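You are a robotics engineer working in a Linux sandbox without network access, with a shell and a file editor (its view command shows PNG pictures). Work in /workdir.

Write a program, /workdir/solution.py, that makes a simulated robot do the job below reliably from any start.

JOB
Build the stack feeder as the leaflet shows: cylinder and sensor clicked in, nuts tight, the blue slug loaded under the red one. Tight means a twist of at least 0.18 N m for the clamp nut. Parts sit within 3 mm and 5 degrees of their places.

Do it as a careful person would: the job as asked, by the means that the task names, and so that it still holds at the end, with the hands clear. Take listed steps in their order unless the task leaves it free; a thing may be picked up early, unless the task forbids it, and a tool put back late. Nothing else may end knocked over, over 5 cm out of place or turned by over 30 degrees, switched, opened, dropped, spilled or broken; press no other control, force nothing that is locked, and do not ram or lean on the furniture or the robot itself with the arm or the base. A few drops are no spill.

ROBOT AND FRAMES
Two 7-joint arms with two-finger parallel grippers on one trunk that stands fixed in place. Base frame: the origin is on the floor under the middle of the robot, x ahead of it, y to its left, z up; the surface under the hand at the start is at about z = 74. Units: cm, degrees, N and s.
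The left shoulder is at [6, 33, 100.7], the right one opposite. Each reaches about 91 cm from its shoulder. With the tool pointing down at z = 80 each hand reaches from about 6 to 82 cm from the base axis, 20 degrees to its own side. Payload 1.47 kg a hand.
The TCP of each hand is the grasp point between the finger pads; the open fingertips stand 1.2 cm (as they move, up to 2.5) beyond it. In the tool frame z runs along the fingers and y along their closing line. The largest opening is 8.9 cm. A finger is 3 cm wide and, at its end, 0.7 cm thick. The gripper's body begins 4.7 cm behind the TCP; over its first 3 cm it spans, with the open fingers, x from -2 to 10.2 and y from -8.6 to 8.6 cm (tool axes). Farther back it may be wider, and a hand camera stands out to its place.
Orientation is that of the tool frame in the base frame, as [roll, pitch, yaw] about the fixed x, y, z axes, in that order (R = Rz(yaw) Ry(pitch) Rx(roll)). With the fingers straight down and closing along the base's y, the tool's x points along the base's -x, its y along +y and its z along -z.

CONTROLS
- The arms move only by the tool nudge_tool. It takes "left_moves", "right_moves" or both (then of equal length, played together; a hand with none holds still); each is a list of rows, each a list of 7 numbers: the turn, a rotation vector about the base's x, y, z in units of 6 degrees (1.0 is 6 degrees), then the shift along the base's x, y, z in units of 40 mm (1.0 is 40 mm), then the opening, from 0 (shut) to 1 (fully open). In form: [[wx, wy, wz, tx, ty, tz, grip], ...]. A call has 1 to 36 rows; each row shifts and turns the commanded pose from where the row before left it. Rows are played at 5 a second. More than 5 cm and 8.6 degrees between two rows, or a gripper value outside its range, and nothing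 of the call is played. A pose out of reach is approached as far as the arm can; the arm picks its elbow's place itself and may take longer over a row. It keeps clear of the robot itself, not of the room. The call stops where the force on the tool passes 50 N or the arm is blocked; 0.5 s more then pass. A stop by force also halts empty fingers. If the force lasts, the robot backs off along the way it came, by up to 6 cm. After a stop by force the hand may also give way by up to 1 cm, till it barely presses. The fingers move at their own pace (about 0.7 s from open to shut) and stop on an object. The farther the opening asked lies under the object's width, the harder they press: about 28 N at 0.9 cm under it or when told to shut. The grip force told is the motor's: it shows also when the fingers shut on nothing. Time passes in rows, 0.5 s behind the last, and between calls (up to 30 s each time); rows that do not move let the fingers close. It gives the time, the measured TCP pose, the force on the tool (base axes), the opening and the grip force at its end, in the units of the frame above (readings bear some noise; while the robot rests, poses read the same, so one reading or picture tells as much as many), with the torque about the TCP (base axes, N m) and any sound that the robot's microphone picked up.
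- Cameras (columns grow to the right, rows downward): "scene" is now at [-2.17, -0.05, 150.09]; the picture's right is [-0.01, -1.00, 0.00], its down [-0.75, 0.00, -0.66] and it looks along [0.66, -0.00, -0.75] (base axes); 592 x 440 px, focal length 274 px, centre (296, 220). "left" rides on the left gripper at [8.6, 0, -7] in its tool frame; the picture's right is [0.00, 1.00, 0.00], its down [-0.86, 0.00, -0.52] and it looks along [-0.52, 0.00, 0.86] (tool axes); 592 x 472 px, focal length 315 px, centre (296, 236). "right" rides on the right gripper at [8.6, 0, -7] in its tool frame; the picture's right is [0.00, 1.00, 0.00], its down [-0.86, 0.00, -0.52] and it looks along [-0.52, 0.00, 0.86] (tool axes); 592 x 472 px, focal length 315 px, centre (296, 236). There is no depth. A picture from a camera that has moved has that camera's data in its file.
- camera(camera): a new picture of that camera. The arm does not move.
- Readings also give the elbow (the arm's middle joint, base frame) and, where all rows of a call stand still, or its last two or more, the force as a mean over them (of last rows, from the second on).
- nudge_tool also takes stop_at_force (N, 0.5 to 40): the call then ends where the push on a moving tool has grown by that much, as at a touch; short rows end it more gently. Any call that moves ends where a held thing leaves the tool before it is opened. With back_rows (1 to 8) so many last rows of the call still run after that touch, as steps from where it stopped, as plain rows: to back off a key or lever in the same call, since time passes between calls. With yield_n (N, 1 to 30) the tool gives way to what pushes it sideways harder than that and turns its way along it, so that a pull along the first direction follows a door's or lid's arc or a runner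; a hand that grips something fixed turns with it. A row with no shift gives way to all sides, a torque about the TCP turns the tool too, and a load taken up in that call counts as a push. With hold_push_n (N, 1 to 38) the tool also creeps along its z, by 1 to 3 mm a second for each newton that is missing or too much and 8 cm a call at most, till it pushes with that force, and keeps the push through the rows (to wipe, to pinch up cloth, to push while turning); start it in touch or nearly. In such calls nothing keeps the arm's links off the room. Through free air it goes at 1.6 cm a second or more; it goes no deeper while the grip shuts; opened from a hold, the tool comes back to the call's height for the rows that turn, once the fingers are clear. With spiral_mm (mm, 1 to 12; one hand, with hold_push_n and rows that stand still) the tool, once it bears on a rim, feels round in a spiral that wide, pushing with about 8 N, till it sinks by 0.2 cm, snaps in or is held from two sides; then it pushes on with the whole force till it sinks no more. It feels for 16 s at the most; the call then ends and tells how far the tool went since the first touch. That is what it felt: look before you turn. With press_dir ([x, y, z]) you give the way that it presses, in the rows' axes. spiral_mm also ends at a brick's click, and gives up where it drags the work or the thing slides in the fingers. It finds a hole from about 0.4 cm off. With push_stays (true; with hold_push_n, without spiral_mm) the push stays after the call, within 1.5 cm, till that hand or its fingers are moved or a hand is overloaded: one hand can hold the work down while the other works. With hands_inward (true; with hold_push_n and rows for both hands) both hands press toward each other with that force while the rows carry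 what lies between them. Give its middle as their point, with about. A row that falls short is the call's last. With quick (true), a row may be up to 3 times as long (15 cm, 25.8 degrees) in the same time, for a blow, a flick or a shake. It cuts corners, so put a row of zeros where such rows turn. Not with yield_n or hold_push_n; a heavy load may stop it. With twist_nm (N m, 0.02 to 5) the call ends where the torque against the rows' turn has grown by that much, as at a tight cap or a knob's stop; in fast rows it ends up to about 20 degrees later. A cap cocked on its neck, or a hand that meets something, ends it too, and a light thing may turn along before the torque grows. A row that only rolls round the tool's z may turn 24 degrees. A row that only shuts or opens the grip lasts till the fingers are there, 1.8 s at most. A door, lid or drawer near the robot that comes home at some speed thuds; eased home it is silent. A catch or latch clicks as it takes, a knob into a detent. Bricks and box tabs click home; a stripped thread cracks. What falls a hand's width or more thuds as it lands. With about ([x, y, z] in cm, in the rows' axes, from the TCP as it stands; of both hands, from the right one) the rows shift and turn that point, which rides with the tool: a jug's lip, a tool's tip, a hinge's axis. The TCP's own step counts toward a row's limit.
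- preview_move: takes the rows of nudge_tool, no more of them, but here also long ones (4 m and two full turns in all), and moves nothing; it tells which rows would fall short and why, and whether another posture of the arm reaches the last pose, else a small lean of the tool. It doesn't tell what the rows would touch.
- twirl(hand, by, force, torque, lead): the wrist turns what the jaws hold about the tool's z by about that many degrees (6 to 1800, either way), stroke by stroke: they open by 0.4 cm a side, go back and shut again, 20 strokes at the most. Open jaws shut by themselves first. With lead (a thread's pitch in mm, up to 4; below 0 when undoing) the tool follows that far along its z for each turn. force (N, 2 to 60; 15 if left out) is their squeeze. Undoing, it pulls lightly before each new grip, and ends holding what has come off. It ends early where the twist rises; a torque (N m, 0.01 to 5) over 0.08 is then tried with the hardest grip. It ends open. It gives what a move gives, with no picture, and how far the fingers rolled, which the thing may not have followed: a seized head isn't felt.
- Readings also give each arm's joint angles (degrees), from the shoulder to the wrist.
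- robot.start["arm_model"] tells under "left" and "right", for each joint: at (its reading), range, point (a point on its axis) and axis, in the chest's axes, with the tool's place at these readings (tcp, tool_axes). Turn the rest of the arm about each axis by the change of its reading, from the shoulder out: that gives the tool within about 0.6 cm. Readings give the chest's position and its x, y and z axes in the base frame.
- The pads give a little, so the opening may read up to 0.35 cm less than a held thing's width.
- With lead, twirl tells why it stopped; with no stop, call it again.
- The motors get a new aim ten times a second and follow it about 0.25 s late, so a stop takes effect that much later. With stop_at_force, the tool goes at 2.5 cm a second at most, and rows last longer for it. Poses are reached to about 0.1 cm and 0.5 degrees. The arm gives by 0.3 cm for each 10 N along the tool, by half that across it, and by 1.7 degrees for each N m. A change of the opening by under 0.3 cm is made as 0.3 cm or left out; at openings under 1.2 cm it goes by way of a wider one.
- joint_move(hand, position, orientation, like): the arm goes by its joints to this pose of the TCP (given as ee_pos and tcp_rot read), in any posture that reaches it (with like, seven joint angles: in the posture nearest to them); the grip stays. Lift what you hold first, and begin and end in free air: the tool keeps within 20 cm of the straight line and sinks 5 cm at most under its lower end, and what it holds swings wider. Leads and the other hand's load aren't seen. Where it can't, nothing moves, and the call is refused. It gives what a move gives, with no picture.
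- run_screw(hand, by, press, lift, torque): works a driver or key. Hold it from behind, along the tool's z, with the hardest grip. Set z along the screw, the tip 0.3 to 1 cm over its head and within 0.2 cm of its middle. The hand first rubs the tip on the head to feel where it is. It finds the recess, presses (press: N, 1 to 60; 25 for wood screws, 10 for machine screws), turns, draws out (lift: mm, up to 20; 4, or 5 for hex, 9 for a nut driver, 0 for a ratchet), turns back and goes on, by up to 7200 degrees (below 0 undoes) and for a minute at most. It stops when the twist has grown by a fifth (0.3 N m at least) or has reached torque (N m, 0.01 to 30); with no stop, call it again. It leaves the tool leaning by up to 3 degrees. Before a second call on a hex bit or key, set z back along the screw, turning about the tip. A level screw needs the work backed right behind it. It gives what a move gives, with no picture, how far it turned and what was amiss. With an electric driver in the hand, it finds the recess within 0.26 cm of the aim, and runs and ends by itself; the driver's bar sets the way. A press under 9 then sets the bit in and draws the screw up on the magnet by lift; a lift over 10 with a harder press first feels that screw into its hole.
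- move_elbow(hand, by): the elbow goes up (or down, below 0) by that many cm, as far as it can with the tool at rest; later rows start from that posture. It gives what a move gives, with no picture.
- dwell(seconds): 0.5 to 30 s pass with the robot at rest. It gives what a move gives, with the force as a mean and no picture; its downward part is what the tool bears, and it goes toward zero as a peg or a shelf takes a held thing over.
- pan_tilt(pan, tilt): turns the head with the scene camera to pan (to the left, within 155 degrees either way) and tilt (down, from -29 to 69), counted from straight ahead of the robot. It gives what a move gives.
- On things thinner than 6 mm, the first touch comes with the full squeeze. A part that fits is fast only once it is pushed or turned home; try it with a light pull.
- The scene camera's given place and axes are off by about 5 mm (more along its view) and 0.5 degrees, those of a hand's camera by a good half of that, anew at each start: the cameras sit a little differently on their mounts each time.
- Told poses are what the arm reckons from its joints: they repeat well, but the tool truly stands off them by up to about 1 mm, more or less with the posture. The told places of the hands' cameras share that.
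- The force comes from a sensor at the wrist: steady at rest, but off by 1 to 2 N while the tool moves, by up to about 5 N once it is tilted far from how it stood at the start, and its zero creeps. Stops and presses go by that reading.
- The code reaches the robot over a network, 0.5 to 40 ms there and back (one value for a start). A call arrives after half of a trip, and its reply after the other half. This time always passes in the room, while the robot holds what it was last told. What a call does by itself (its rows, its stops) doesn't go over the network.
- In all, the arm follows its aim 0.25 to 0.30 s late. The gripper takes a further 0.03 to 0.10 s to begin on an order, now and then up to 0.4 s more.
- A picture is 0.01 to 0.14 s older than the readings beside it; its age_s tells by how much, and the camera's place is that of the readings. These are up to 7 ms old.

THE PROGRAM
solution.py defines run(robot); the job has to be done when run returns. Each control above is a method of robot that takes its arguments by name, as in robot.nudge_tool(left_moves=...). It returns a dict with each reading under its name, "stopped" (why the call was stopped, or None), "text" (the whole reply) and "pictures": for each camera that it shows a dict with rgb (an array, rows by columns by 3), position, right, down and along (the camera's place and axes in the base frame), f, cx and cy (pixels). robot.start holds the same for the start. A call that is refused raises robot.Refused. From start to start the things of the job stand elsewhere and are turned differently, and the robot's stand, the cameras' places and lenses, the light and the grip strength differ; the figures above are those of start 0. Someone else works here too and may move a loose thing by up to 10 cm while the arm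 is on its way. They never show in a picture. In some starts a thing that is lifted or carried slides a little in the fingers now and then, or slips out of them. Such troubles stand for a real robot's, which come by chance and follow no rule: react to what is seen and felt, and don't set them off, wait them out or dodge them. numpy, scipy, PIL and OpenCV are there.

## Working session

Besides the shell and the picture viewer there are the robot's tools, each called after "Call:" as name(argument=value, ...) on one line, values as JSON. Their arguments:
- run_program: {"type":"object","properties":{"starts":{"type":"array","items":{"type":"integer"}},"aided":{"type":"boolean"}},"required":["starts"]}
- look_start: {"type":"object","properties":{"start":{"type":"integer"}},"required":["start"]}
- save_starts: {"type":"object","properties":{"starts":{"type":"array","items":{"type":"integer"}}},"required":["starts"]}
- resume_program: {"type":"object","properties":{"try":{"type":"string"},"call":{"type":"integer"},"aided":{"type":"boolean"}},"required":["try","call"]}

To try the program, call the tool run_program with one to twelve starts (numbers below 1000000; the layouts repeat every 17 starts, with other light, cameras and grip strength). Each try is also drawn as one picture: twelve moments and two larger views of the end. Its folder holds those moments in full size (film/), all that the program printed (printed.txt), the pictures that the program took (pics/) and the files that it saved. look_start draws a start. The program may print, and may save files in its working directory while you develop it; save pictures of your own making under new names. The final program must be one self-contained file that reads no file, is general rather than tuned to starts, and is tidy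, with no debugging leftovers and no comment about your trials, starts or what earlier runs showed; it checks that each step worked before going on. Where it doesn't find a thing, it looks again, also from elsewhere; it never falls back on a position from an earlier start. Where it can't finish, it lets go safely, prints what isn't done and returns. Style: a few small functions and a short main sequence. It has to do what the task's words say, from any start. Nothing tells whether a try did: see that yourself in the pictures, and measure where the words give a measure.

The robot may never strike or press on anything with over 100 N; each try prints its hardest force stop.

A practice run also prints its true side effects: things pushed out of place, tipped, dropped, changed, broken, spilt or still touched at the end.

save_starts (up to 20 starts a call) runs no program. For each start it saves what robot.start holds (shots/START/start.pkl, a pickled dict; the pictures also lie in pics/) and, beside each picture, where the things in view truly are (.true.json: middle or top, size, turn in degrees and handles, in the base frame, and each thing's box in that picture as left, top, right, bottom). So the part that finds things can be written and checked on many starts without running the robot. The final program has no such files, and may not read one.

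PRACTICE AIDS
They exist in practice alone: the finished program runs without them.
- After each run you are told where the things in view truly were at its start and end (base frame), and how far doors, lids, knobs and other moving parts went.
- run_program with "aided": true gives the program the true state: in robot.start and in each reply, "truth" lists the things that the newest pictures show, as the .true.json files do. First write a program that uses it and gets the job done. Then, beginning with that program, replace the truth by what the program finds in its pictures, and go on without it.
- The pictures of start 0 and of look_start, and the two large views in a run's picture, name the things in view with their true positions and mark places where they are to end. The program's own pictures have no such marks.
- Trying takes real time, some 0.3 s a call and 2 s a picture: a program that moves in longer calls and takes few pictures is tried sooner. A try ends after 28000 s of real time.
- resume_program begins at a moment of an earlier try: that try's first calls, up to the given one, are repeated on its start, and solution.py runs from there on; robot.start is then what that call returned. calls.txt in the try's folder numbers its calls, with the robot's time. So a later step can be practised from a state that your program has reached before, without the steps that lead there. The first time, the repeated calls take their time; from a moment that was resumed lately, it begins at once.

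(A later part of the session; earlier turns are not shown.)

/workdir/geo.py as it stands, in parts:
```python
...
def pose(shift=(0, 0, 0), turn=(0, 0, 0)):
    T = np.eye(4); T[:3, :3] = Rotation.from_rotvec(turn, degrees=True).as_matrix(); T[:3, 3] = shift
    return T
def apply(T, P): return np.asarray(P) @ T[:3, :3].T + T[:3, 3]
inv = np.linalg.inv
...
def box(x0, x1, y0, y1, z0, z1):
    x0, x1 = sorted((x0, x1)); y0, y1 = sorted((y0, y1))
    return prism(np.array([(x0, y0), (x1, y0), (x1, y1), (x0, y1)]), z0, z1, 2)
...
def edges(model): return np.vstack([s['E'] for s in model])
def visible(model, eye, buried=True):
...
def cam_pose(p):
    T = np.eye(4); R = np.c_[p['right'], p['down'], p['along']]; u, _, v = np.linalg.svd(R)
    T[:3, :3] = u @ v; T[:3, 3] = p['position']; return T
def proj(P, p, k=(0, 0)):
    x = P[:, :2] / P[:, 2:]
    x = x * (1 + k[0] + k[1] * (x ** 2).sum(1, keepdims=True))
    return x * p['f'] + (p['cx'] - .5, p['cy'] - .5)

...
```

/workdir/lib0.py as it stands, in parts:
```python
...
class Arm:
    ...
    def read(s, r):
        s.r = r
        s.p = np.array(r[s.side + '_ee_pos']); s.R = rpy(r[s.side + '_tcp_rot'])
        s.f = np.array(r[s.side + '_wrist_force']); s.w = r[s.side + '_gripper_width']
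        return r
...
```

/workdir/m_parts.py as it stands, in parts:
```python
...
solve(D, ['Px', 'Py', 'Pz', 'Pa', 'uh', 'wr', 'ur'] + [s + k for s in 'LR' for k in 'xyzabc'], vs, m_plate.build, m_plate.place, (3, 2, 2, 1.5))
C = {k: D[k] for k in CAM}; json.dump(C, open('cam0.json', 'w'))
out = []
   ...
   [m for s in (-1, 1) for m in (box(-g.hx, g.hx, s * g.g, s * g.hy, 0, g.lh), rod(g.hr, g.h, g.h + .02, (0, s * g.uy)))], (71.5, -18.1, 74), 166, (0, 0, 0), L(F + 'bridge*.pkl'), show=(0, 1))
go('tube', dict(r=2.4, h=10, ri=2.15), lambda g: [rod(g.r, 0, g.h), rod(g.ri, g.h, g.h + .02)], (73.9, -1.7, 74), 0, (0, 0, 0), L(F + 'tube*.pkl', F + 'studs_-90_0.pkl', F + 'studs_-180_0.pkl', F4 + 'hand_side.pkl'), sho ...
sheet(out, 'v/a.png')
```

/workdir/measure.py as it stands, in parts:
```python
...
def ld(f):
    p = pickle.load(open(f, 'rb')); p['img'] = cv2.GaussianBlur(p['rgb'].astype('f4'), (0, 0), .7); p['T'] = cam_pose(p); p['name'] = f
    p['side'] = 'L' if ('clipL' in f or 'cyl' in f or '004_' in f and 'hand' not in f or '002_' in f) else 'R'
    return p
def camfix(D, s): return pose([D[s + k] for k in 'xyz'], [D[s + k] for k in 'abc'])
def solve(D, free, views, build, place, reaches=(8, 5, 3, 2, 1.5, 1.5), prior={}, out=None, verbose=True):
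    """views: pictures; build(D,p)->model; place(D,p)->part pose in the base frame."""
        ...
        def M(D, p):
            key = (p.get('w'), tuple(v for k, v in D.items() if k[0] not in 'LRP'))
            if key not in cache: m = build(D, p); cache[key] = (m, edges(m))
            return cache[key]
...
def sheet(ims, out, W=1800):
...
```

View /workdir/v/a.png

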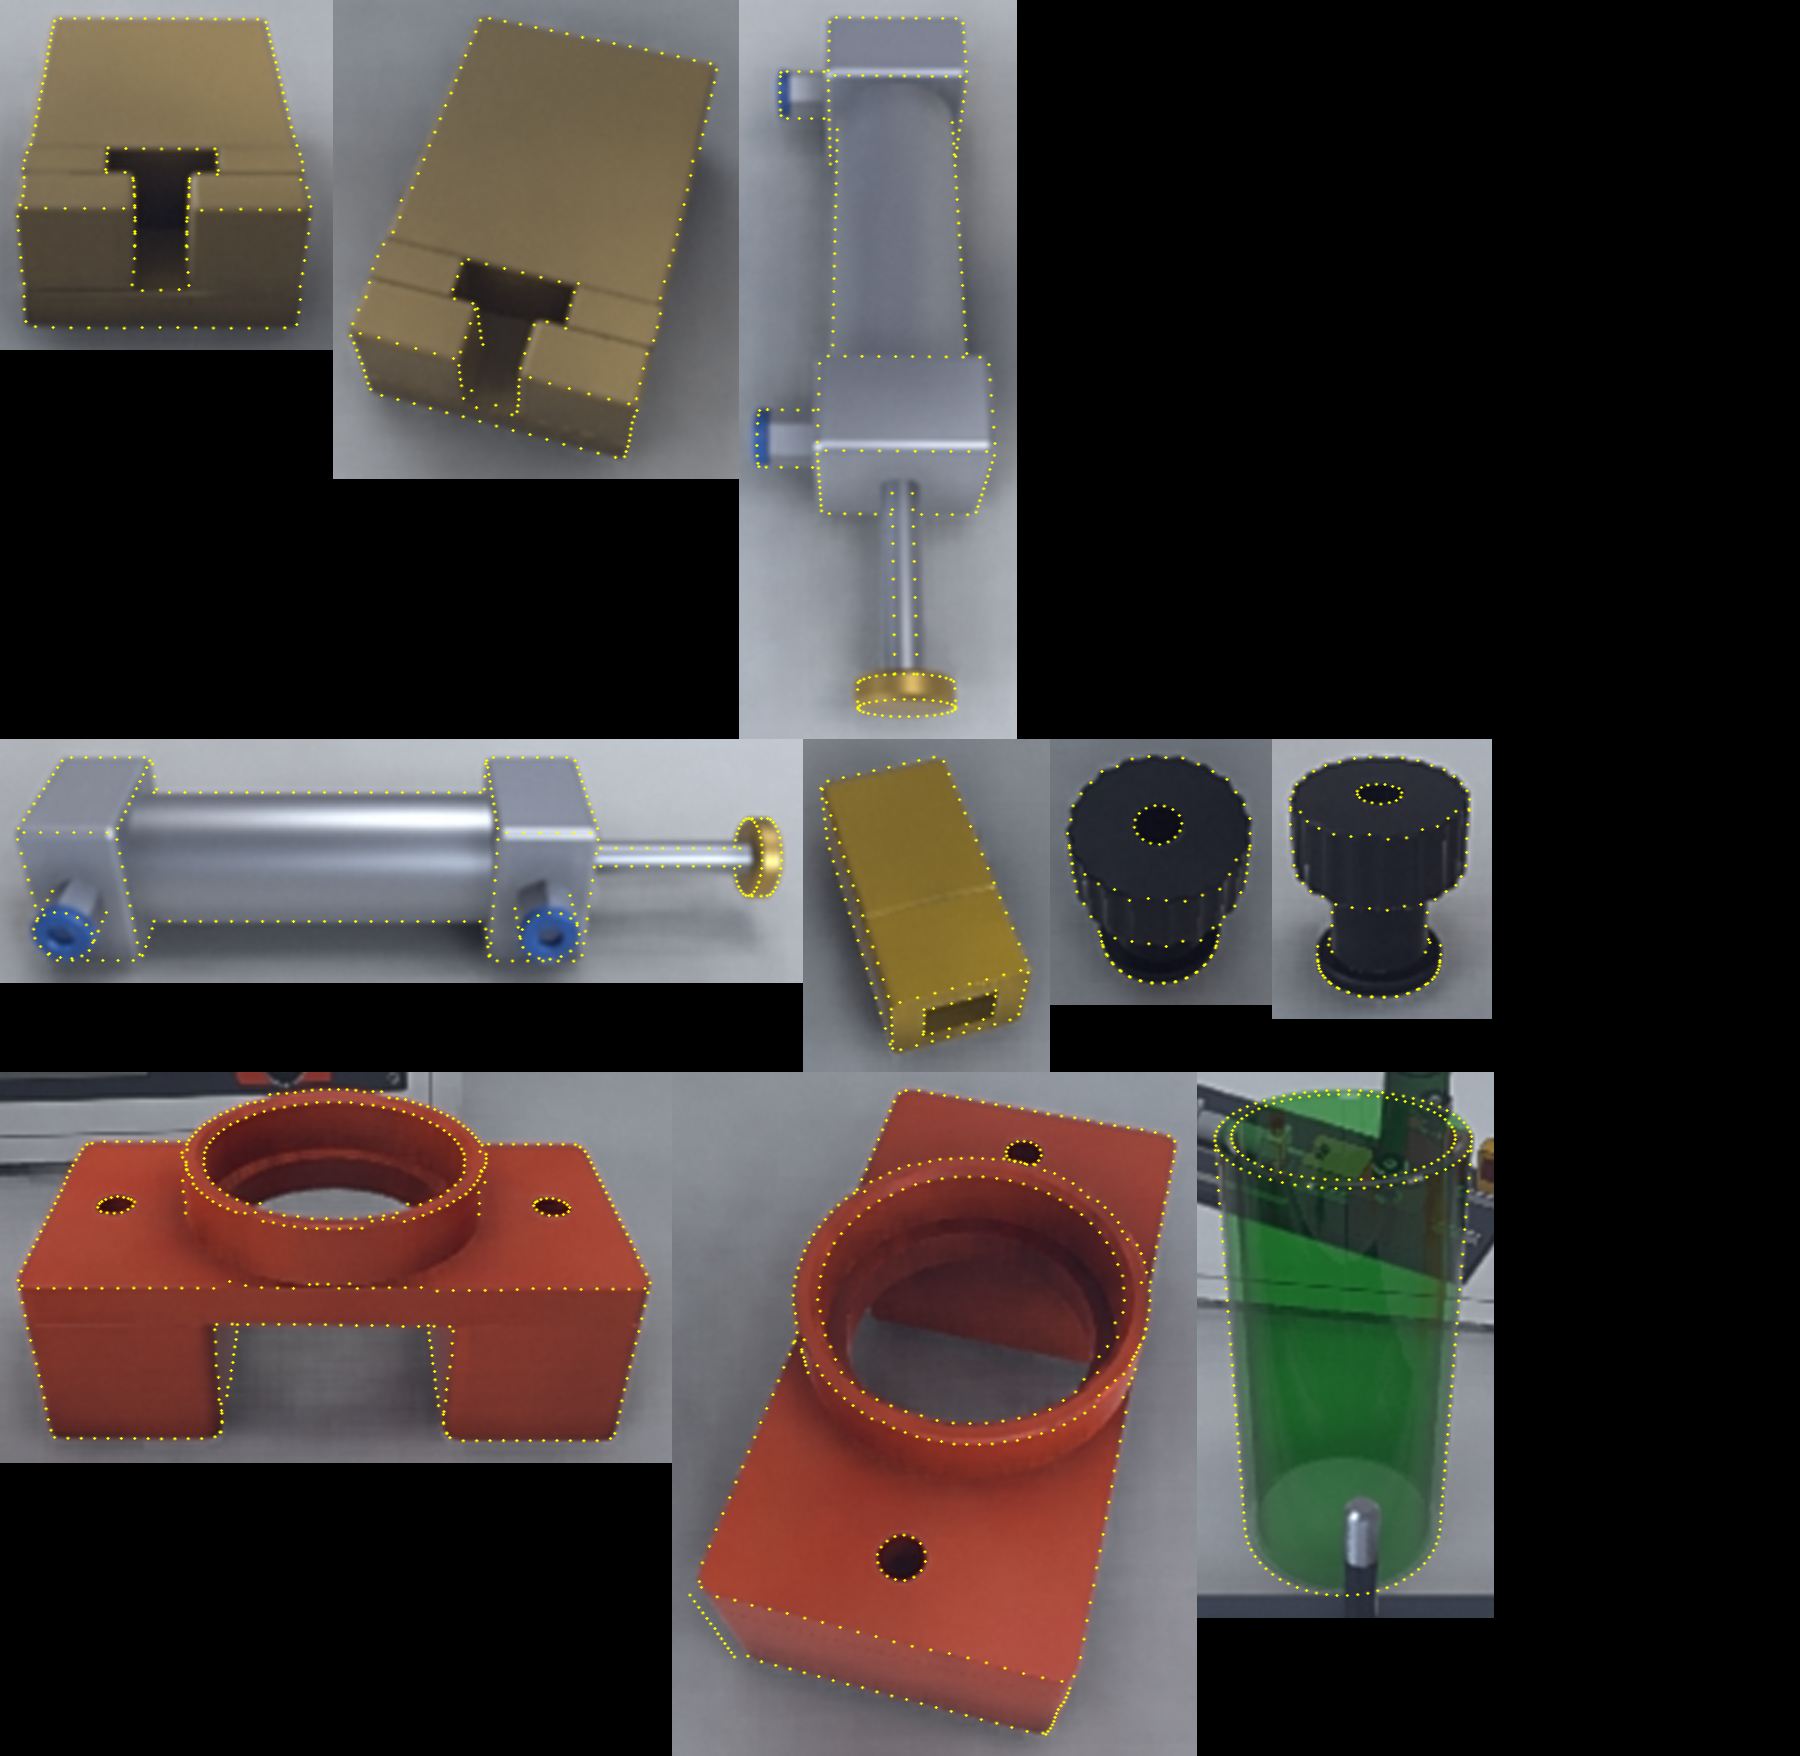

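```bash
cd /workdir; cat > m_fing.py <<'EOF'
from measure import *
import json
C = json.load(open('cam0.json'))
def ext(w): return 2.49 - 5.3 + np.sqrt(5.3 ** 2 - (w / 2 - 1) ** 2)
def tool(p):
    r = p['r']; s = 'left' if p['side'] == 'L' else 'right'
    T = np.eye(4); T[:3, :3] = Rotation.from_euler('xyz', r[s + '_tcp_rot'], degrees=True).as_matrix(); T[:3, 3] = r[s + '_ee_pos']
    return T, r[s + '_gripper_width']
vs = [ld('runs/004_start0/fingers_%d.pkl' % g) for g in (100, 60, 30, 80, 45, 15)] + [ld('runs/004_start0/hand_front_0.pkl')]
for p in vs:
    p['tool'], p['w'] = tool(p); M = inv(p['tool']) @ p['T']; print(p['w'], M[:3, 3].round(3), M[:3, 2].round(4), M[:3, 0].round(4))
def build(D, p):
    g = type('o', (), D); w = p['w']; e = ext(w)
    return [m for s in (-1, 1) for m in (box(-g.px, g.px, s * (w / 2 + g.y0), s * (w / 2 + g.y1), e - 4, e + g.pz), box(-g.fx, g.fx, s * (w / 2 + g.y1 + .01), s * (w / 2 + g.y2), e - 4, e + g.fz))]
D = {**C, 'px': 1.45, 'y0': 0, 'y1': .2, 'y2': .7, 'pz': -.05, 'fx': 1.5, 'fz': 0}
ims = []
for p in vs[:3]:
    im = (255 * (p['rgb'][..., ::-1] / 255.) ** .55).astype('u1'); im = cv2.resize(im, None, fx=4, fy=4, interpolation=cv2.INTER_CUBIC)
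    T = inv(p['T'] @ camfix(D, p['side'])) @ p['tool']; m = build(D, p); i = visible(m, inv(T)[:3, 3])
    for u in proj(apply(T, edges(m)[i, :3]), p): cv2.circle(im, tuple((u * 4 + 1.5).astype(int)), 1, (0, 255, 255), -1)
    x = int(296 + p['w'] * 13 - 20) * 4
    ims.append(im[255 * 4:, x:x + 600][::-1, ::-1])
sheet(ims, 'v/a.png')
EOF
python3 m_fing.py
```

```text
Traceback (most recent call last):
  File "/workdir/m_fing.py", line 11, in <module>
    p['tool'], p['w'] = tool(p); M = inv(p['tool']) @ p['T']; print(p['w'], M[:3, 3].round(3), M[:3, 2].round(4), M[:3, 0].round(4))
                        ~~~~^^^
  File "/workdir/m_fing.py", line 7, in tool
    T = np.eye(4); T[:3, :3] = Rotation.from_euler('xyz', r[s + '_tcp_rot'], degrees=True).as_matrix(); T[:3, 3] = r[s + '_ee_pos']
                                                          ~^^^^^^^^^^^^^^^^
KeyError: 'left_tcp_rot'
```

View /workdir/v/a.png

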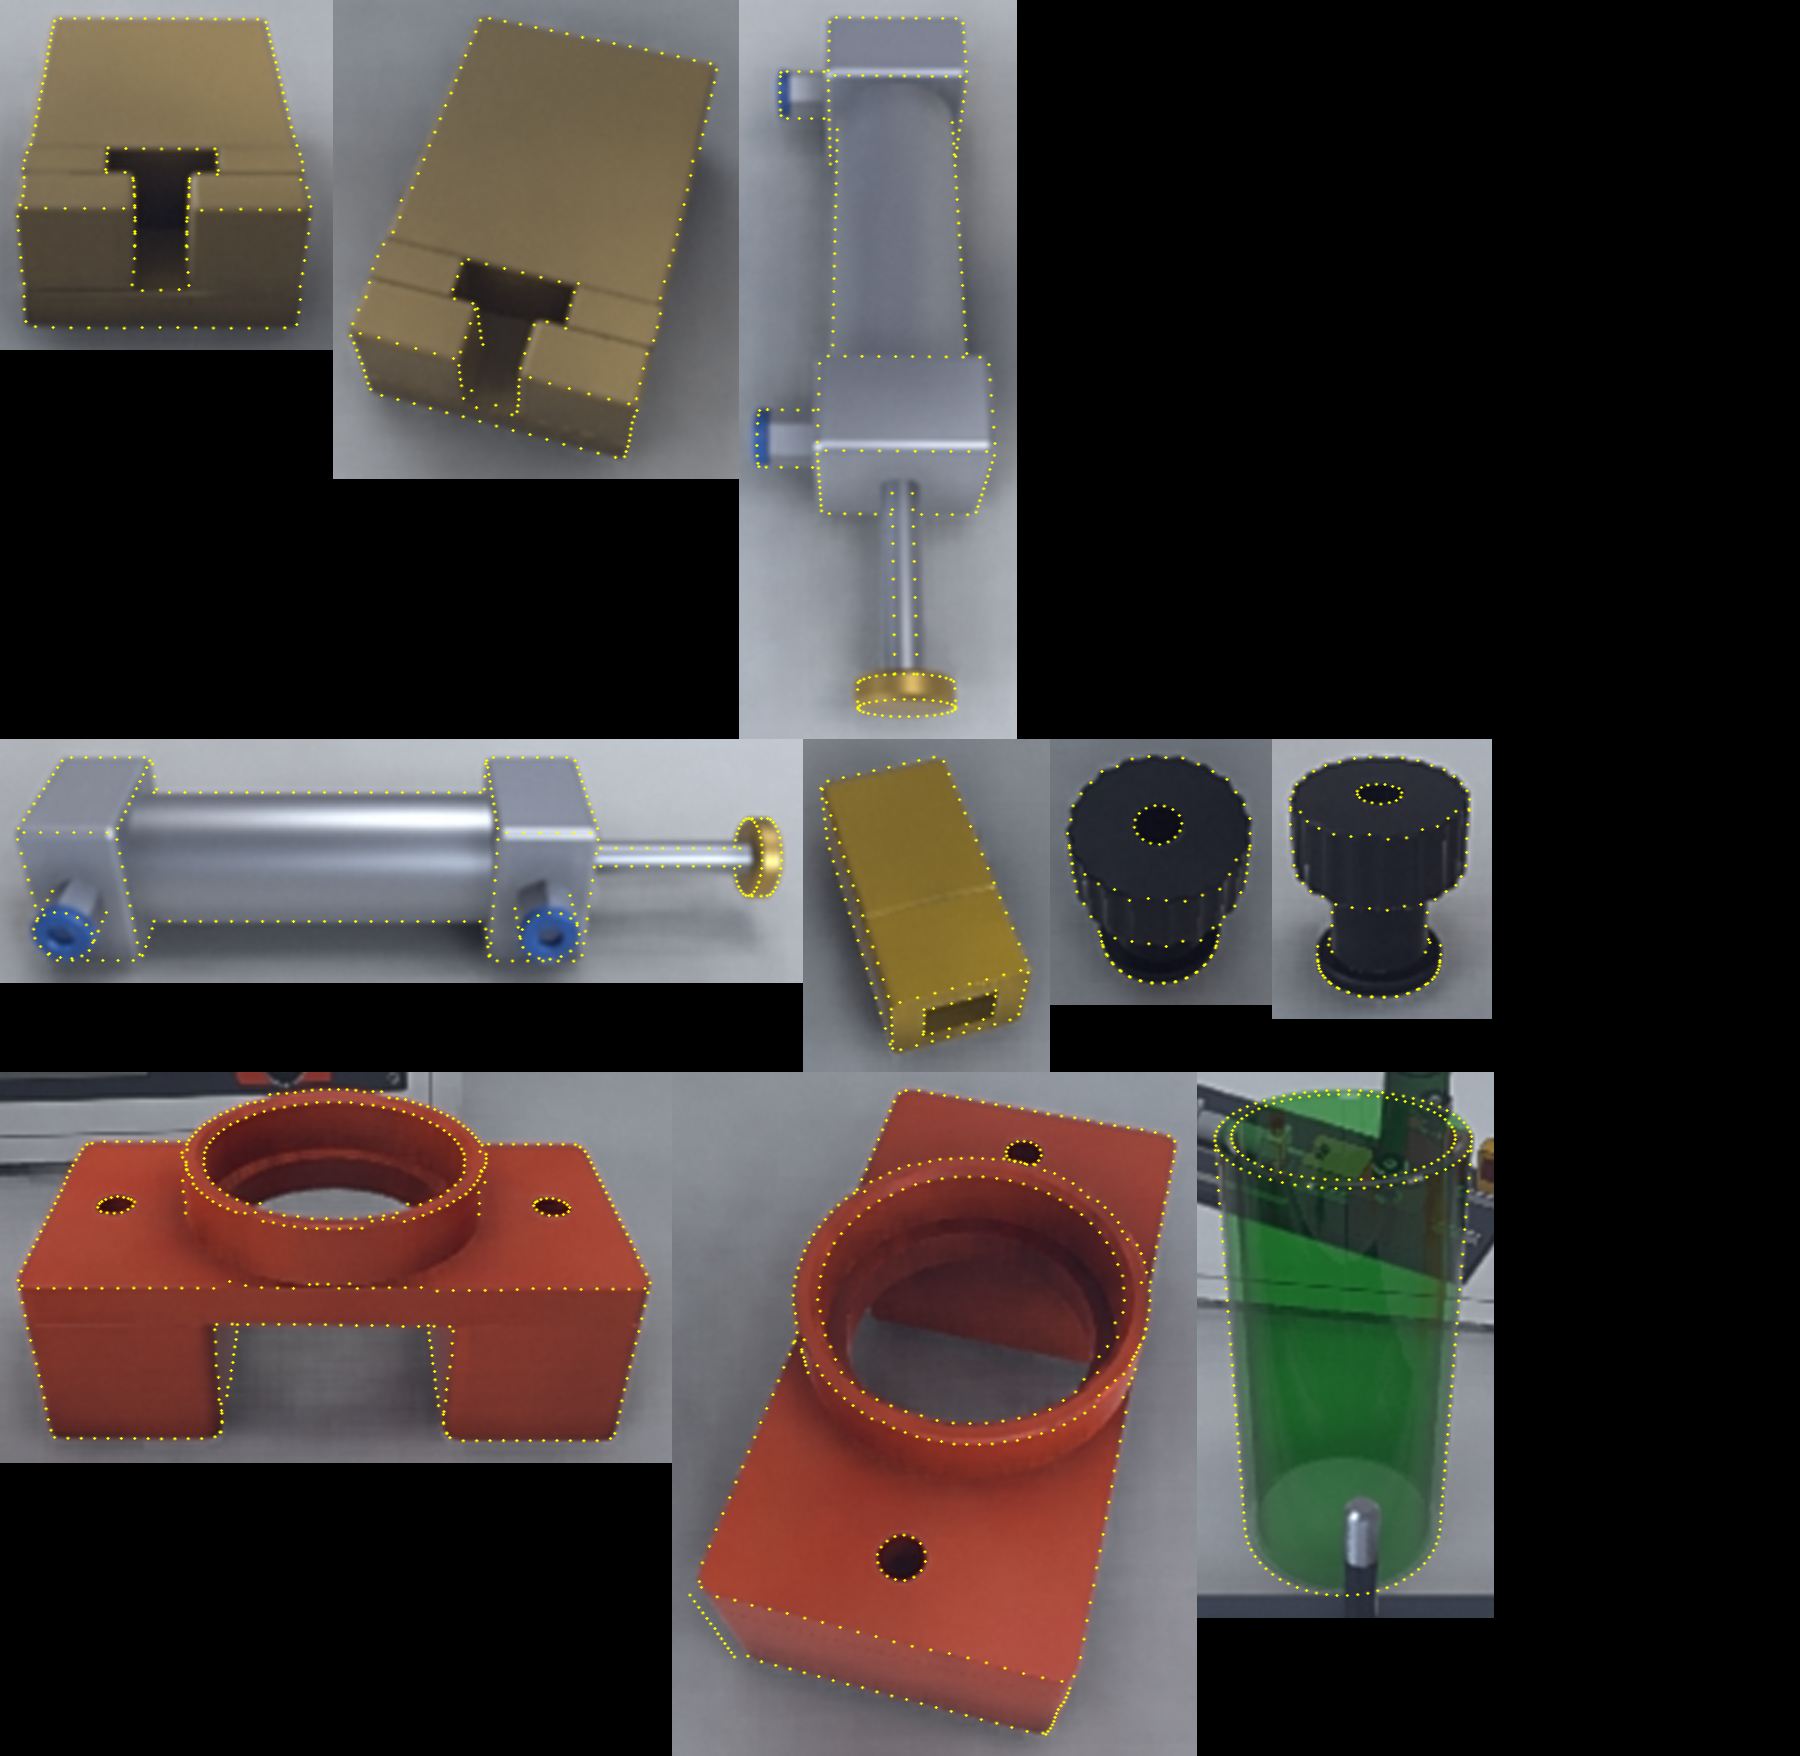

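```bash
cd /workdir; python3 - <<'EOF'
from geo import *
Ms=[]
for s in range(17):
    r=pickle.load(open(f'shots/{s}/start.pkl','rb'))
    for a in ('left','right'):
        T=np.eye(4); T[:3,:3]=Rotation.from_euler('xyz',r[a+'_tcp_rot'],degrees=True).as_matrix(); T[:3,3]=r[a+'_ee_pos']
        M=inv(T)@cam_pose(r['pictures'][a]); Ms.append(M)
Ms=np.array(Ms); print(Ms.mean(0).round(4)); print(Ms.std(0).round(4))
print(pickle.load(open('runs/004_start0/fingers_30.pkl','rb'))['r'].keys())
EOF
python3 - <<'EOF'
import re
s=open('/workdir/m_fing.py').read()
a=s.index('def tool'); b=s.index('def build')
s=s[:a]+'''MOUNT = np.array([[0, -.8552, -.5183, 8.67], [1, 0, 0, 0], [0, -.5183, .8552, -7], [0, 0, 0, 1]])
vs = [ld('runs/004_start0/fingers_%d.pkl' % g) for g in (100, 60, 30, 80, 45, 15)] + [ld('runs/004_start0/hand_front_0.pkl')]
for p, w in zip(vs, (8.88, 5.27, 2.69, 7.08, 3.99, 1.28, 8.88)): p['w'] = w; p['tool'] = p['T'] @ inv(MOUNT)
'''+s[b:]
open('/workdir/m_fing.py','w').write(s)
EOF
python3 m_fing.py
```

```text
[[ 2.0000e-04 -8.5580e-01 -5.1730e-01  8.6460e+00]
 [ 1.0000e+00  3.0000e-04 -1.0000e-04  3.2000e-03]
 [ 2.0000e-04 -5.1730e-01  8.5580e-01 -6.9702e+00]
 [ 0.0000e+00  0.0000e+00  0.0000e+00  1.0000e+00]]
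[[0.0009 0.0005 0.0008 0.0617]
 [0.     0.001  0.0009 0.0462]
 [0.001  0.0008 0.0005 0.0576]
 [0.     0.     0.     0.    ]]
dict_keys(['stopped', 'text', 'taken', 'truth'])
```

```bash
cd /workdir; sed -i 's/MOUNT = .*/MOUNT = np.array([[0, -.8558, -.5173, 8.65], [1, 0, 0, 0], [0, -.5173, .8558, -6.97], [0, 0, 0, 1]])/' m_fing.py; python3 m_fing.py; python3 - <<'EOF'
import pickle
p=pickle.load(open('/workdir/runs/004_start0/fingers_30.pkl','rb')); print(p['r']['text'], p['r']['taken'])
import glob
for f in sorted(glob.glob('/workdir/runs/004_start0/fingers_*.pkl')): p=pickle.load(open(f,'rb')); print(p['position'],p['along'],p['right'])
EOF
```

```text
taken 
[39.25 27.01 85.94] [ 0.5191 -0.0066 -0.8547] [ 0.0021  1.     -0.0064]
[39.19 26.95 85.91] [ 0.5223  0.0011 -0.8528] [0.0015 1.     0.0022]
[39.28 26.88 85.93] [ 0.5198  0.0055 -0.8543] [-0.0067  1.      0.0024]
[39.26 27.   85.87] [ 0.5209 -0.0068 -0.8536] [ 0.0025  1.     -0.0065]
[39.32 26.95 85.93] [ 5.145e-01  8.000e-04 -8.575e-01] [0.0021 1.     0.0022]
[39.3  27.   85.96] [ 0.5162 -0.0069 -0.8565] [ 0.0019  1.     -0.0069]
[39.24 27.01 85.89] [ 5.221e-01  2.000e-04 -8.529e-01] [0.0017 1.     0.0013]
```

View /workdir/v/a.png

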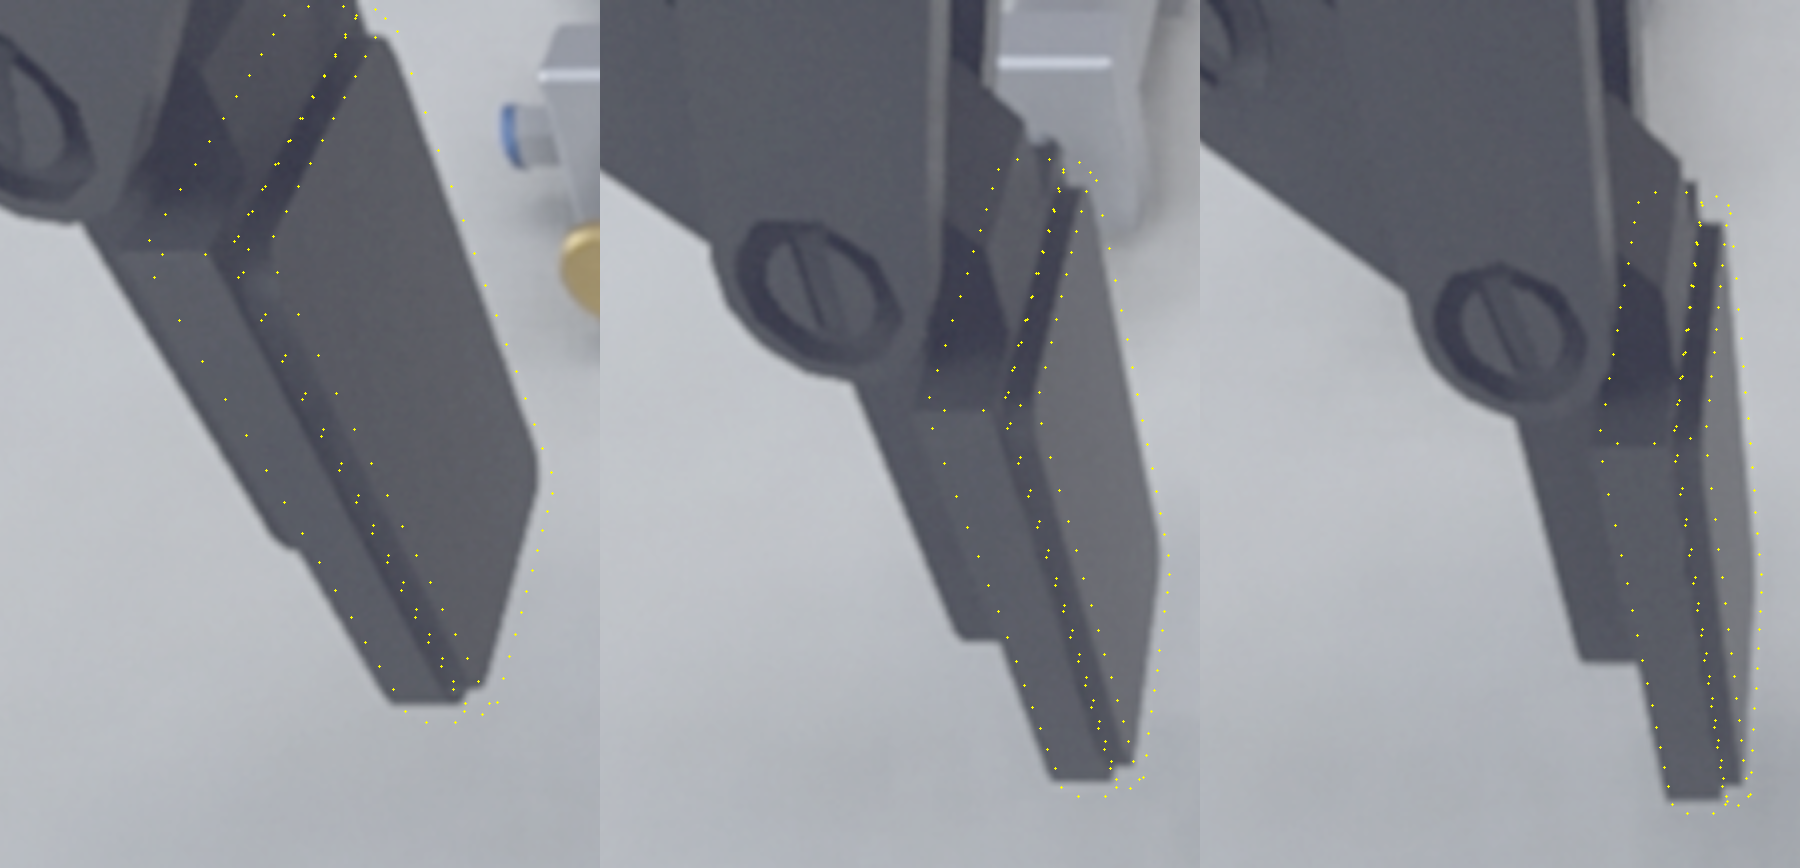

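```bash
cd /workdir; cat >> m_fing.py <<'EOF'
def build(D, p):
    g = type('o', (), D); w = p['w']; e = ext(w)
    return [m for s in (-1, 1) for m in (box(-g.px, g.px, s * (w / 2 + g.y0), s * (w / 2 + g.y1), e - g.pl, e + g.pz), box(-g.fx, g.fx, s * (w / 2 + g.y1 + .01), s * (w / 2 + g.y2), e - g.pl, e + g.fz),
        box(-g.bx, g.bx, s * (w / 2 + g.y2 + .01), s * (w / 2 + g.y3), e - g.pl, e + g.bz))]
D = {**C, 'px': 1.4, 'y0': .05, 'y1': .22, 'y2': .7, 'pz': -.2, 'fx': 1.5, 'fz': -.12, 'pl': 3.8, 'bx': 1.2, 'y3': 1.05, 'bz': -1.6}
place = lambda D, p: p['tool']
ims = solve(D, ['px', 'y0', 'y1', 'y2', 'pz', 'fx', 'fz', 'pl', 'bx', 'y3', 'bz'], vs[:6], build, place, (4, 3, 2, 2, 1.5))
print(C)
for views, s in ((vs[:1], 'L'), (vs[2:3], 'L'), (vs[0:3:2], 'L'), (vs[6:], 'R')):
    E = {**D, **CAM}
    solve(E, [s + k for k in 'xyzabc'], views, build, place, (16, 12, 8, 4, 3, 2, 1.5), prior={**{s + k: .25 for k in 'xyzabc'}})
sheet(ims[:3:2], 'v/a.png')
EOF
python3 m_fing.py
```

```text
rms 0.4989567521859467 n 416.53254298269525
px=1.518(0.009)  y0=0.033(0.003)  y1=0.246(0.004)  y2=0.723(0.006)  pz=-0.187(0.015)  fx=1.574(0.013)  fz=-0.291(0.020)  pl=3.748(0.006)  bx=1.117(0.022)  y3=1.215(0.012)  bz=-1.555(0.027)
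{'Lx': 0.3456317444838185, 'Ly': 0.031332214311576755, 'Lz': 0.10072883241609207, 'La': 0.07672237634736795, 'Lb': 0.02930740801511286, 'Lc': -0.0652455470185785, 'Lf': 0, 'Lk': 0, 'Rx': 0.09412584029028327, 'Ry': -0.37858382554900455, 'Rz': 0.1176336777346866, 'Ra': 0.07444956047181969, 'Rb': 0.3597774141657702, 'Rc': -0.26312062549565124, 'Rf': 0, 'Rk': 0}
rms 0.4925836135058243 n 57.24156671004231
Lx=0.306(0.044)  Ly=0.026(0.037)  Lz=0.063(0.019)  La=-0.028(0.210)  Lb=-0.021(0.185)  Lc=-0.097(0.130)
rms 0.3746418734797498 n 62.17152751970204
Lx=0.232(0.035)  Ly=-0.138(0.054)  Lz=-0.969(0.039)  La=-0.066(0.241)  Lb=0.071(0.168)  Lc=-0.091(0.181)
rms 0.46695019499269164 n 92.20103426423819
Lx=0.116(0.030)  Ly=-0.047(0.038)  Lz=-0.244(0.019)  La=-0.029(0.208)  Lb=0.185(0.136)  Lc=-0.367(0.113)
rms 0.416069776986501 n 60.13831149896563
Rx=-0.052(0.043)  Ry=0.088(0.035)  Rz=0.003(0.017)  Ra=0.005(0.201)  Rb=0.202(0.173)  Rc=0.336(0.138)
```

```bash
cd /workdir; python3 - <<'EOF'
from measure import *
import json
C=json.load(open('cam0.json'))
def rp(f,T,axis,s=20):
    p=ld(f); a=np.arange(-13*s,13*s)/s; z=np.arange(-27*s,4*s)/s
    Z,A=np.meshgrid(z,a,indexing='ij'); P=np.zeros(Z.shape+(3,)); P[...,axis]=A; P[...,2]=Z
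    uv=proj(apply(inv(p['T']@camfix(C,'R'))@T,P.reshape(-1,3)),p).reshape(Z.shape+(2,)).astype('f4')
    im=cv2.remap(p['rgb'],uv[...,0],uv[...,1],cv2.INTER_CUBIC)[...,::-1].copy(); im=(255*(im/255.)**.7).astype('u1')
    for i in range(-12,13,2):
        cv2.putText(im,str(i),((i+13)*s-6,12),0,.35,(0,255,255))
        for j in range(-26,4,2): cv2.circle(im,((i+13)*s,(j+27)*s),1,(0,255,255),-1)
    for j in range(-26,4,2): cv2.putText(im,str(j),(0,(j+27)*s+4),0,.35,(0,255,255))
    return im
D=np.diag([-1.,1,-1,1]); F='runs/004_start0/'
T0=pose((50,12,100))@D; T1=pose((50,12,100),(0,0,90))@D
cv2.imwrite('v/a.png',np.hstack([rp(F+'hand_side.pkl',T0,0),rp(F+'hand_front_100.pkl',T1,1),rp(F+'hand_front_30.pkl',T1,1)]))
EOF
```

```text
(no output)
```

View /workdir/v/a.png

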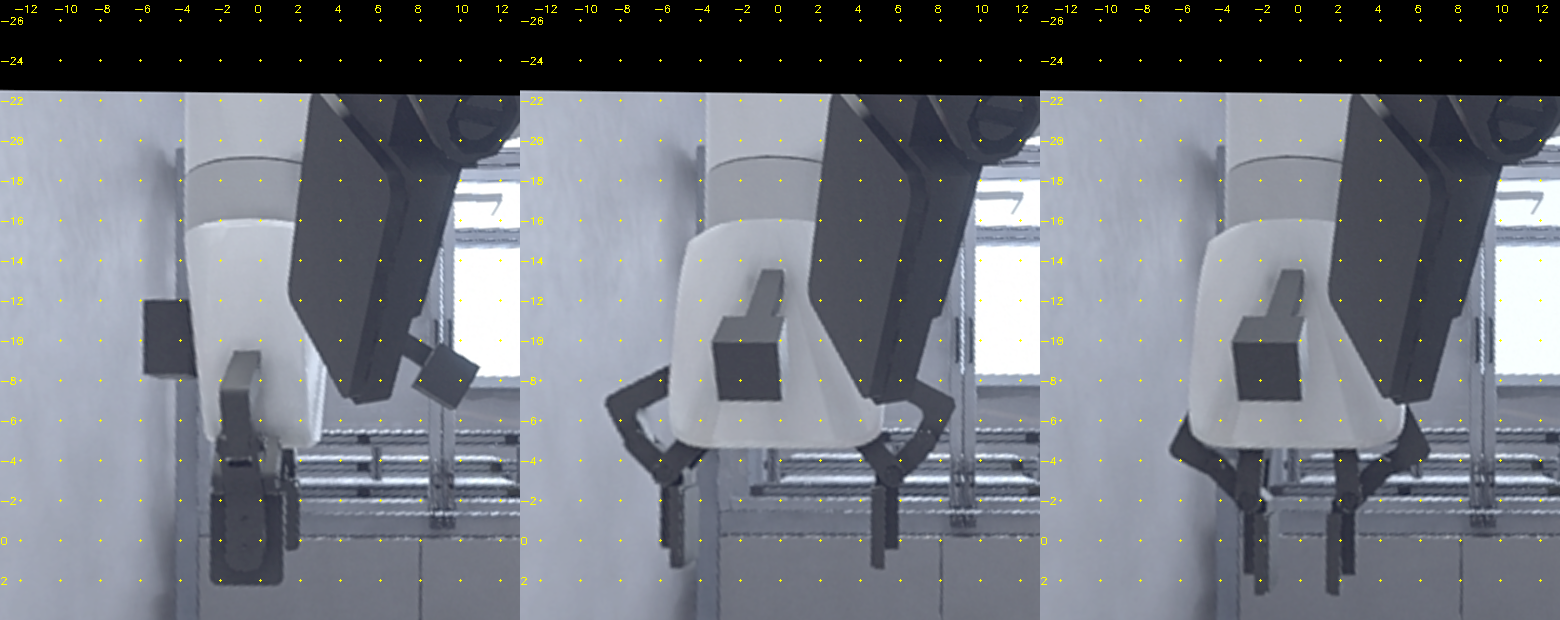

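```bash
cd /workdir; mkdir -p src; cat > src/a_head.py <<'EOF'
"""Builds the stack feeder of the leaflet.

Each part is found in the pictures, measured by fitting its edge model, regrasped on the table
if it lies the wrong way or out of reach, lined up over its place by the hand camera and put in
by feel. Lengths are in cm, angles in degrees, poses are 4 x 4 matrices in the base frame.
"""
from dataclasses import dataclass, field

import cv2
import numpy as np
from numpy.linalg import inv, norm
from scipy.spatial.transform import Rotation


class Trouble(Exception):
    """A step did not work out and has to be tried afresh."""


# ---------------------------------------------------------------- poses

def pose(shift=(0, 0, 0), turn=(0, 0, 0)):
    T = np.eye(4)
    T[:3, :3] = cv2.Rodrigues(np.radians(np.array(turn, float)))[0]
    T[:3, 3] = shift
    return T


def spin(angle):
    return pose(turn=(0, 0, angle))


def raised(T, height):
    return pose((0, 0, height)) @ T


def apply(T, points):
    return np.asarray(points) @ T[:3, :3].T + T[:3, 3]


def turn_between(A, B):
    return Rotation.from_matrix(B[:3, :3] @ A[:3, :3].T).as_rotvec(degrees=True)


DOWN = pose(turn=(0, 180, 0))
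EOF
cat > src/d_arm.py <<'EOF'


# ---------------------------------------------------------------- arms

OPEN = 8.9
REACH = 64.7        # greatest distance from the shoulder to the wrist
WRIST = 24.7, 7.6   # the wrist lies so far behind the TCP and so far beside the tool's axis


def lean_of(T):
    """The rotation vector that tips a hand that points down into the direction of T."""
    axis = np.cross((0, 0, -1), T[:3, 2])
    return axis / max(norm(axis), 1e-9) * np.degrees(np.arccos(np.clip(-T[2, 2], -1, 1)))


class Arm:
    def __init__(self, robot, side):
        self.robot, self.side = robot, side
        self.sign = 1 if side == "left" else -1
        self.shoulder = np.add(robot.start["arm_model"][side]["point"][0], robot.start["chest position"])
        self.camera_fix = np.eye(4)
        self.opening = OPEN
        self.read(robot.start)
        self.aim = self.tool

    def read(self, reply):
        self.tool = pose(reply[self.side + "_ee_pos"])
        self.tool[:3, :3] = Rotation.from_euler("xyz", reply[self.side + "_tcp_rot"], degrees=True).as_matrix()
        self.width = reply[self.side + "_gripper_width"]
        self.joints = reply[self.side + "_joint angles"]
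        return reply

    def stretch(self, T):
        """The distance from shoulder to wrist that tool poses need."""
        z = T[..., :3, 2]
        v = T[..., :3, 3] - WRIST[0] * z - self.shoulder
        along = (v * z).sum(-1)
        return np.hypot(along, norm(np.cross(v, z), axis=-1) - WRIST[1])

    def bearing(self, point):
        return np.degrees(np.arctan2(point[..., 1] - self.shoulder[1], point[..., 0] - self.shoulder[0]))

    def winding(self, T):
        """How far the wrist is wound up, 0 to 360; at both ends the camera is on the shoulder's side."""
        x, z = T[..., :3, 0], T[..., :3, 2]
        level = x[..., :2] + z[..., :2] * (x[..., 2] / (1 - z[..., 2] + 1e-9))[..., None]
        yaw = np.degrees(np.arctan2(-level[..., 1], -level[..., 0]))
        return self.sign * (yaw - self.bearing(T[..., :3, 3])) % 360

    def posed(self, point, winding, lean=(0, 0, 0)):
        point = np.array(point, float)
        return pose(point, lean) @ spin(self.bearing(point) + self.sign * winding) @ DOWN

    def within_reach(self, T):
        """T, leaning outward about the TCP as little as the arm's length allows."""
        bearing = np.radians(self.bearing(T[:3, 3]))
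        step = pose(turn=(0.25 * np.sin(bearing), -0.25 * np.cos(bearing), 0))[:3, :3]
        T = T.copy()
        for _ in range(160):
            if self.stretch(T) <= REACH:
                break
            T[:3, :3] = step @ T[:3, :3]
        return T

    def path(self, A, B, step=3.5):
        """Poses along the straight line from A to B that do not wind the wrist past its ends."""
        ends = np.array([[*T[:3, 3], self.winding(T), *lean_of(T)] for T in (A, B)])
        change = ends[1] - ends[0]
        yaw = self.sign * change[3] + self.bearing(B[:3, 3]) - self.bearing(A[:3, 3])
        count = int(max(norm(change[:3]) / step, (abs(yaw) + norm(change[4:])) / 6.5)) + 1
        between = np.linspace(*ends, count + 1)[1:]
        return [self.within_reach(self.posed(v[:3], v[3], v[4:])) for v in between]

    def route(self, targets, step=3.5, start=None):
        poses = [self.aim if start is None else start]
        for T in targets:
            poses += self.path(poses[-1], T, step)
        return poses

    def rows(self, poses):
        grip = float(np.clip(self.opening / OPEN, 0, 1))
        return [[*(turn_between(A, B) / 6).tolist(), *((B[:3, 3] - A[:3, 3]) / 4).tolist(), grip]
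                for A, B in zip(poses, poses[1:])]

    def follow(self, poses, **options):
        """Plays the poses in as few calls as possible and returns the last reply."""
        for first in range(0, len(poses) - 1, 36):
            piece = poses[first:first + 37]
            reply = self.read(self.robot.nudge_tool(**{self.side + "_moves": self.rows(piece)}, **options))
            self.aim = piece[-1]
            if reply["stopped"] or "out of reach" in reply["text"]:
                self.aim = self.tool
                break
        return reply

    def go(self, *targets):
        reply = self.follow(self.route(targets))
        if reply["stopped"] or norm(self.tool[:3, 3] - targets[-1][:3, 3]) > 0.6:
            raise Trouble(f"the {self.side} hand did not get to its aim: {reply['stopped']}")
EOF
cat src/a_head.py src/d_arm.py > solution.py; cat >> solution.py <<'EOF'

import pickle, time
def run(robot):
    t0 = time.time()
    arms = [Arm(robot, 'left'), Arm(robot, 'right')]
    things = {}
    def note(r):
        for t in r.get('truth') or []: things[t['name'], round(t['centre'][0]), round(t['centre'][1])] = t
    note(robot.start)
    data = {}
    def snap(key, a=None):
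        r = robot.camera(camera=a.side if a else 'scene'); p = r['pictures'][a.side if a else 'scene']; note(r)
        if a: p.update(tool=a.tool, aim=a.aim, width=a.width, side=a.side)
        p['truth'] = r['truth']; data[key] = p
        if a:
            C = np.eye(4); C[:3, :3] = np.c_[p['right'], p['down'], p['along']]; C[:3, 3] = p['position']
            print(key, (a.tool[:3, 3] - a.aim[:3, 3]).round(2), turn_between(a.aim, a.tool).round(2), (inv(a.tool) @ C)[:3, 3].round(2), a.joints)
        return p
    def park(a):
        T = a.posed((33, 48 * a.sign, 103), 60)
        a.go(raised(a.aim, max(0, 98 - a.aim[2, 3])), T)
        a.read(robot.move_elbow(hand=a.side, by=15))
    for a in arms: park(a)
    robot.pan_tilt(pan=0, tilt=50)
    p = snap('scene')
    # plate: darkest 29 x 12 patch
    xs = np.arange(45, 85, .5); ys = np.arange(-25, 40, .5)
    X, Y = np.meshgrid(xs, ys, indexing='ij'); P = np.stack([X, Y, X * 0 + 75], -1) - p['position']
    d = P @ p['along']; im = cv2.remap(p['rgb'], (P @ p['right'] / d * p['f'] + p['cx']).astype('f4'), (P @ p['down'] / d * p['f'] + p['cy']).astype('f4'), cv2.INTER_LINEAR).max(2).astype('f4')
    i, j = np.unravel_index(cv2.blur(im, (58, 24)).argmin(), im.shape); c = np.array([xs[i], ys[j]]); print('plate', c)
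    for a in arms:
        for u in (20, 120, 220, 320):
            a.go(a.posed((c[0] - 6, c[1] + 5 * a.sign, 93), u)); snap('cal_%s_%d' % (a.side, u), a)
        a.read(robot.move_elbow(hand=a.side, by=15))
        for k, t in enumerate(list(things.values())):
            q = np.array(t['centre'])
            if t['name'] in ('leaflet', 'camera tray') or (q[1] > 0) != (a.sign > 0) or abs(q[1]) > 48: continue
            v = q[:2] - a.shoulder[:2]; r = norm(v); xy = a.shoulder[:2] + v / r * min(r - 4, 66)
            a.go(a.posed((*xy, 89), 20)); snap('%s_%d' % (t['name'], k), a); data['%s_%d' % (t['name'], k)]['thing'] = t
        park(a)
    pickle.dump((data, list(things.values()), c), open('data.pkl', 'wb'))
    print('wall', time.time() - t0)
EOF
```

```text
(no output)
```

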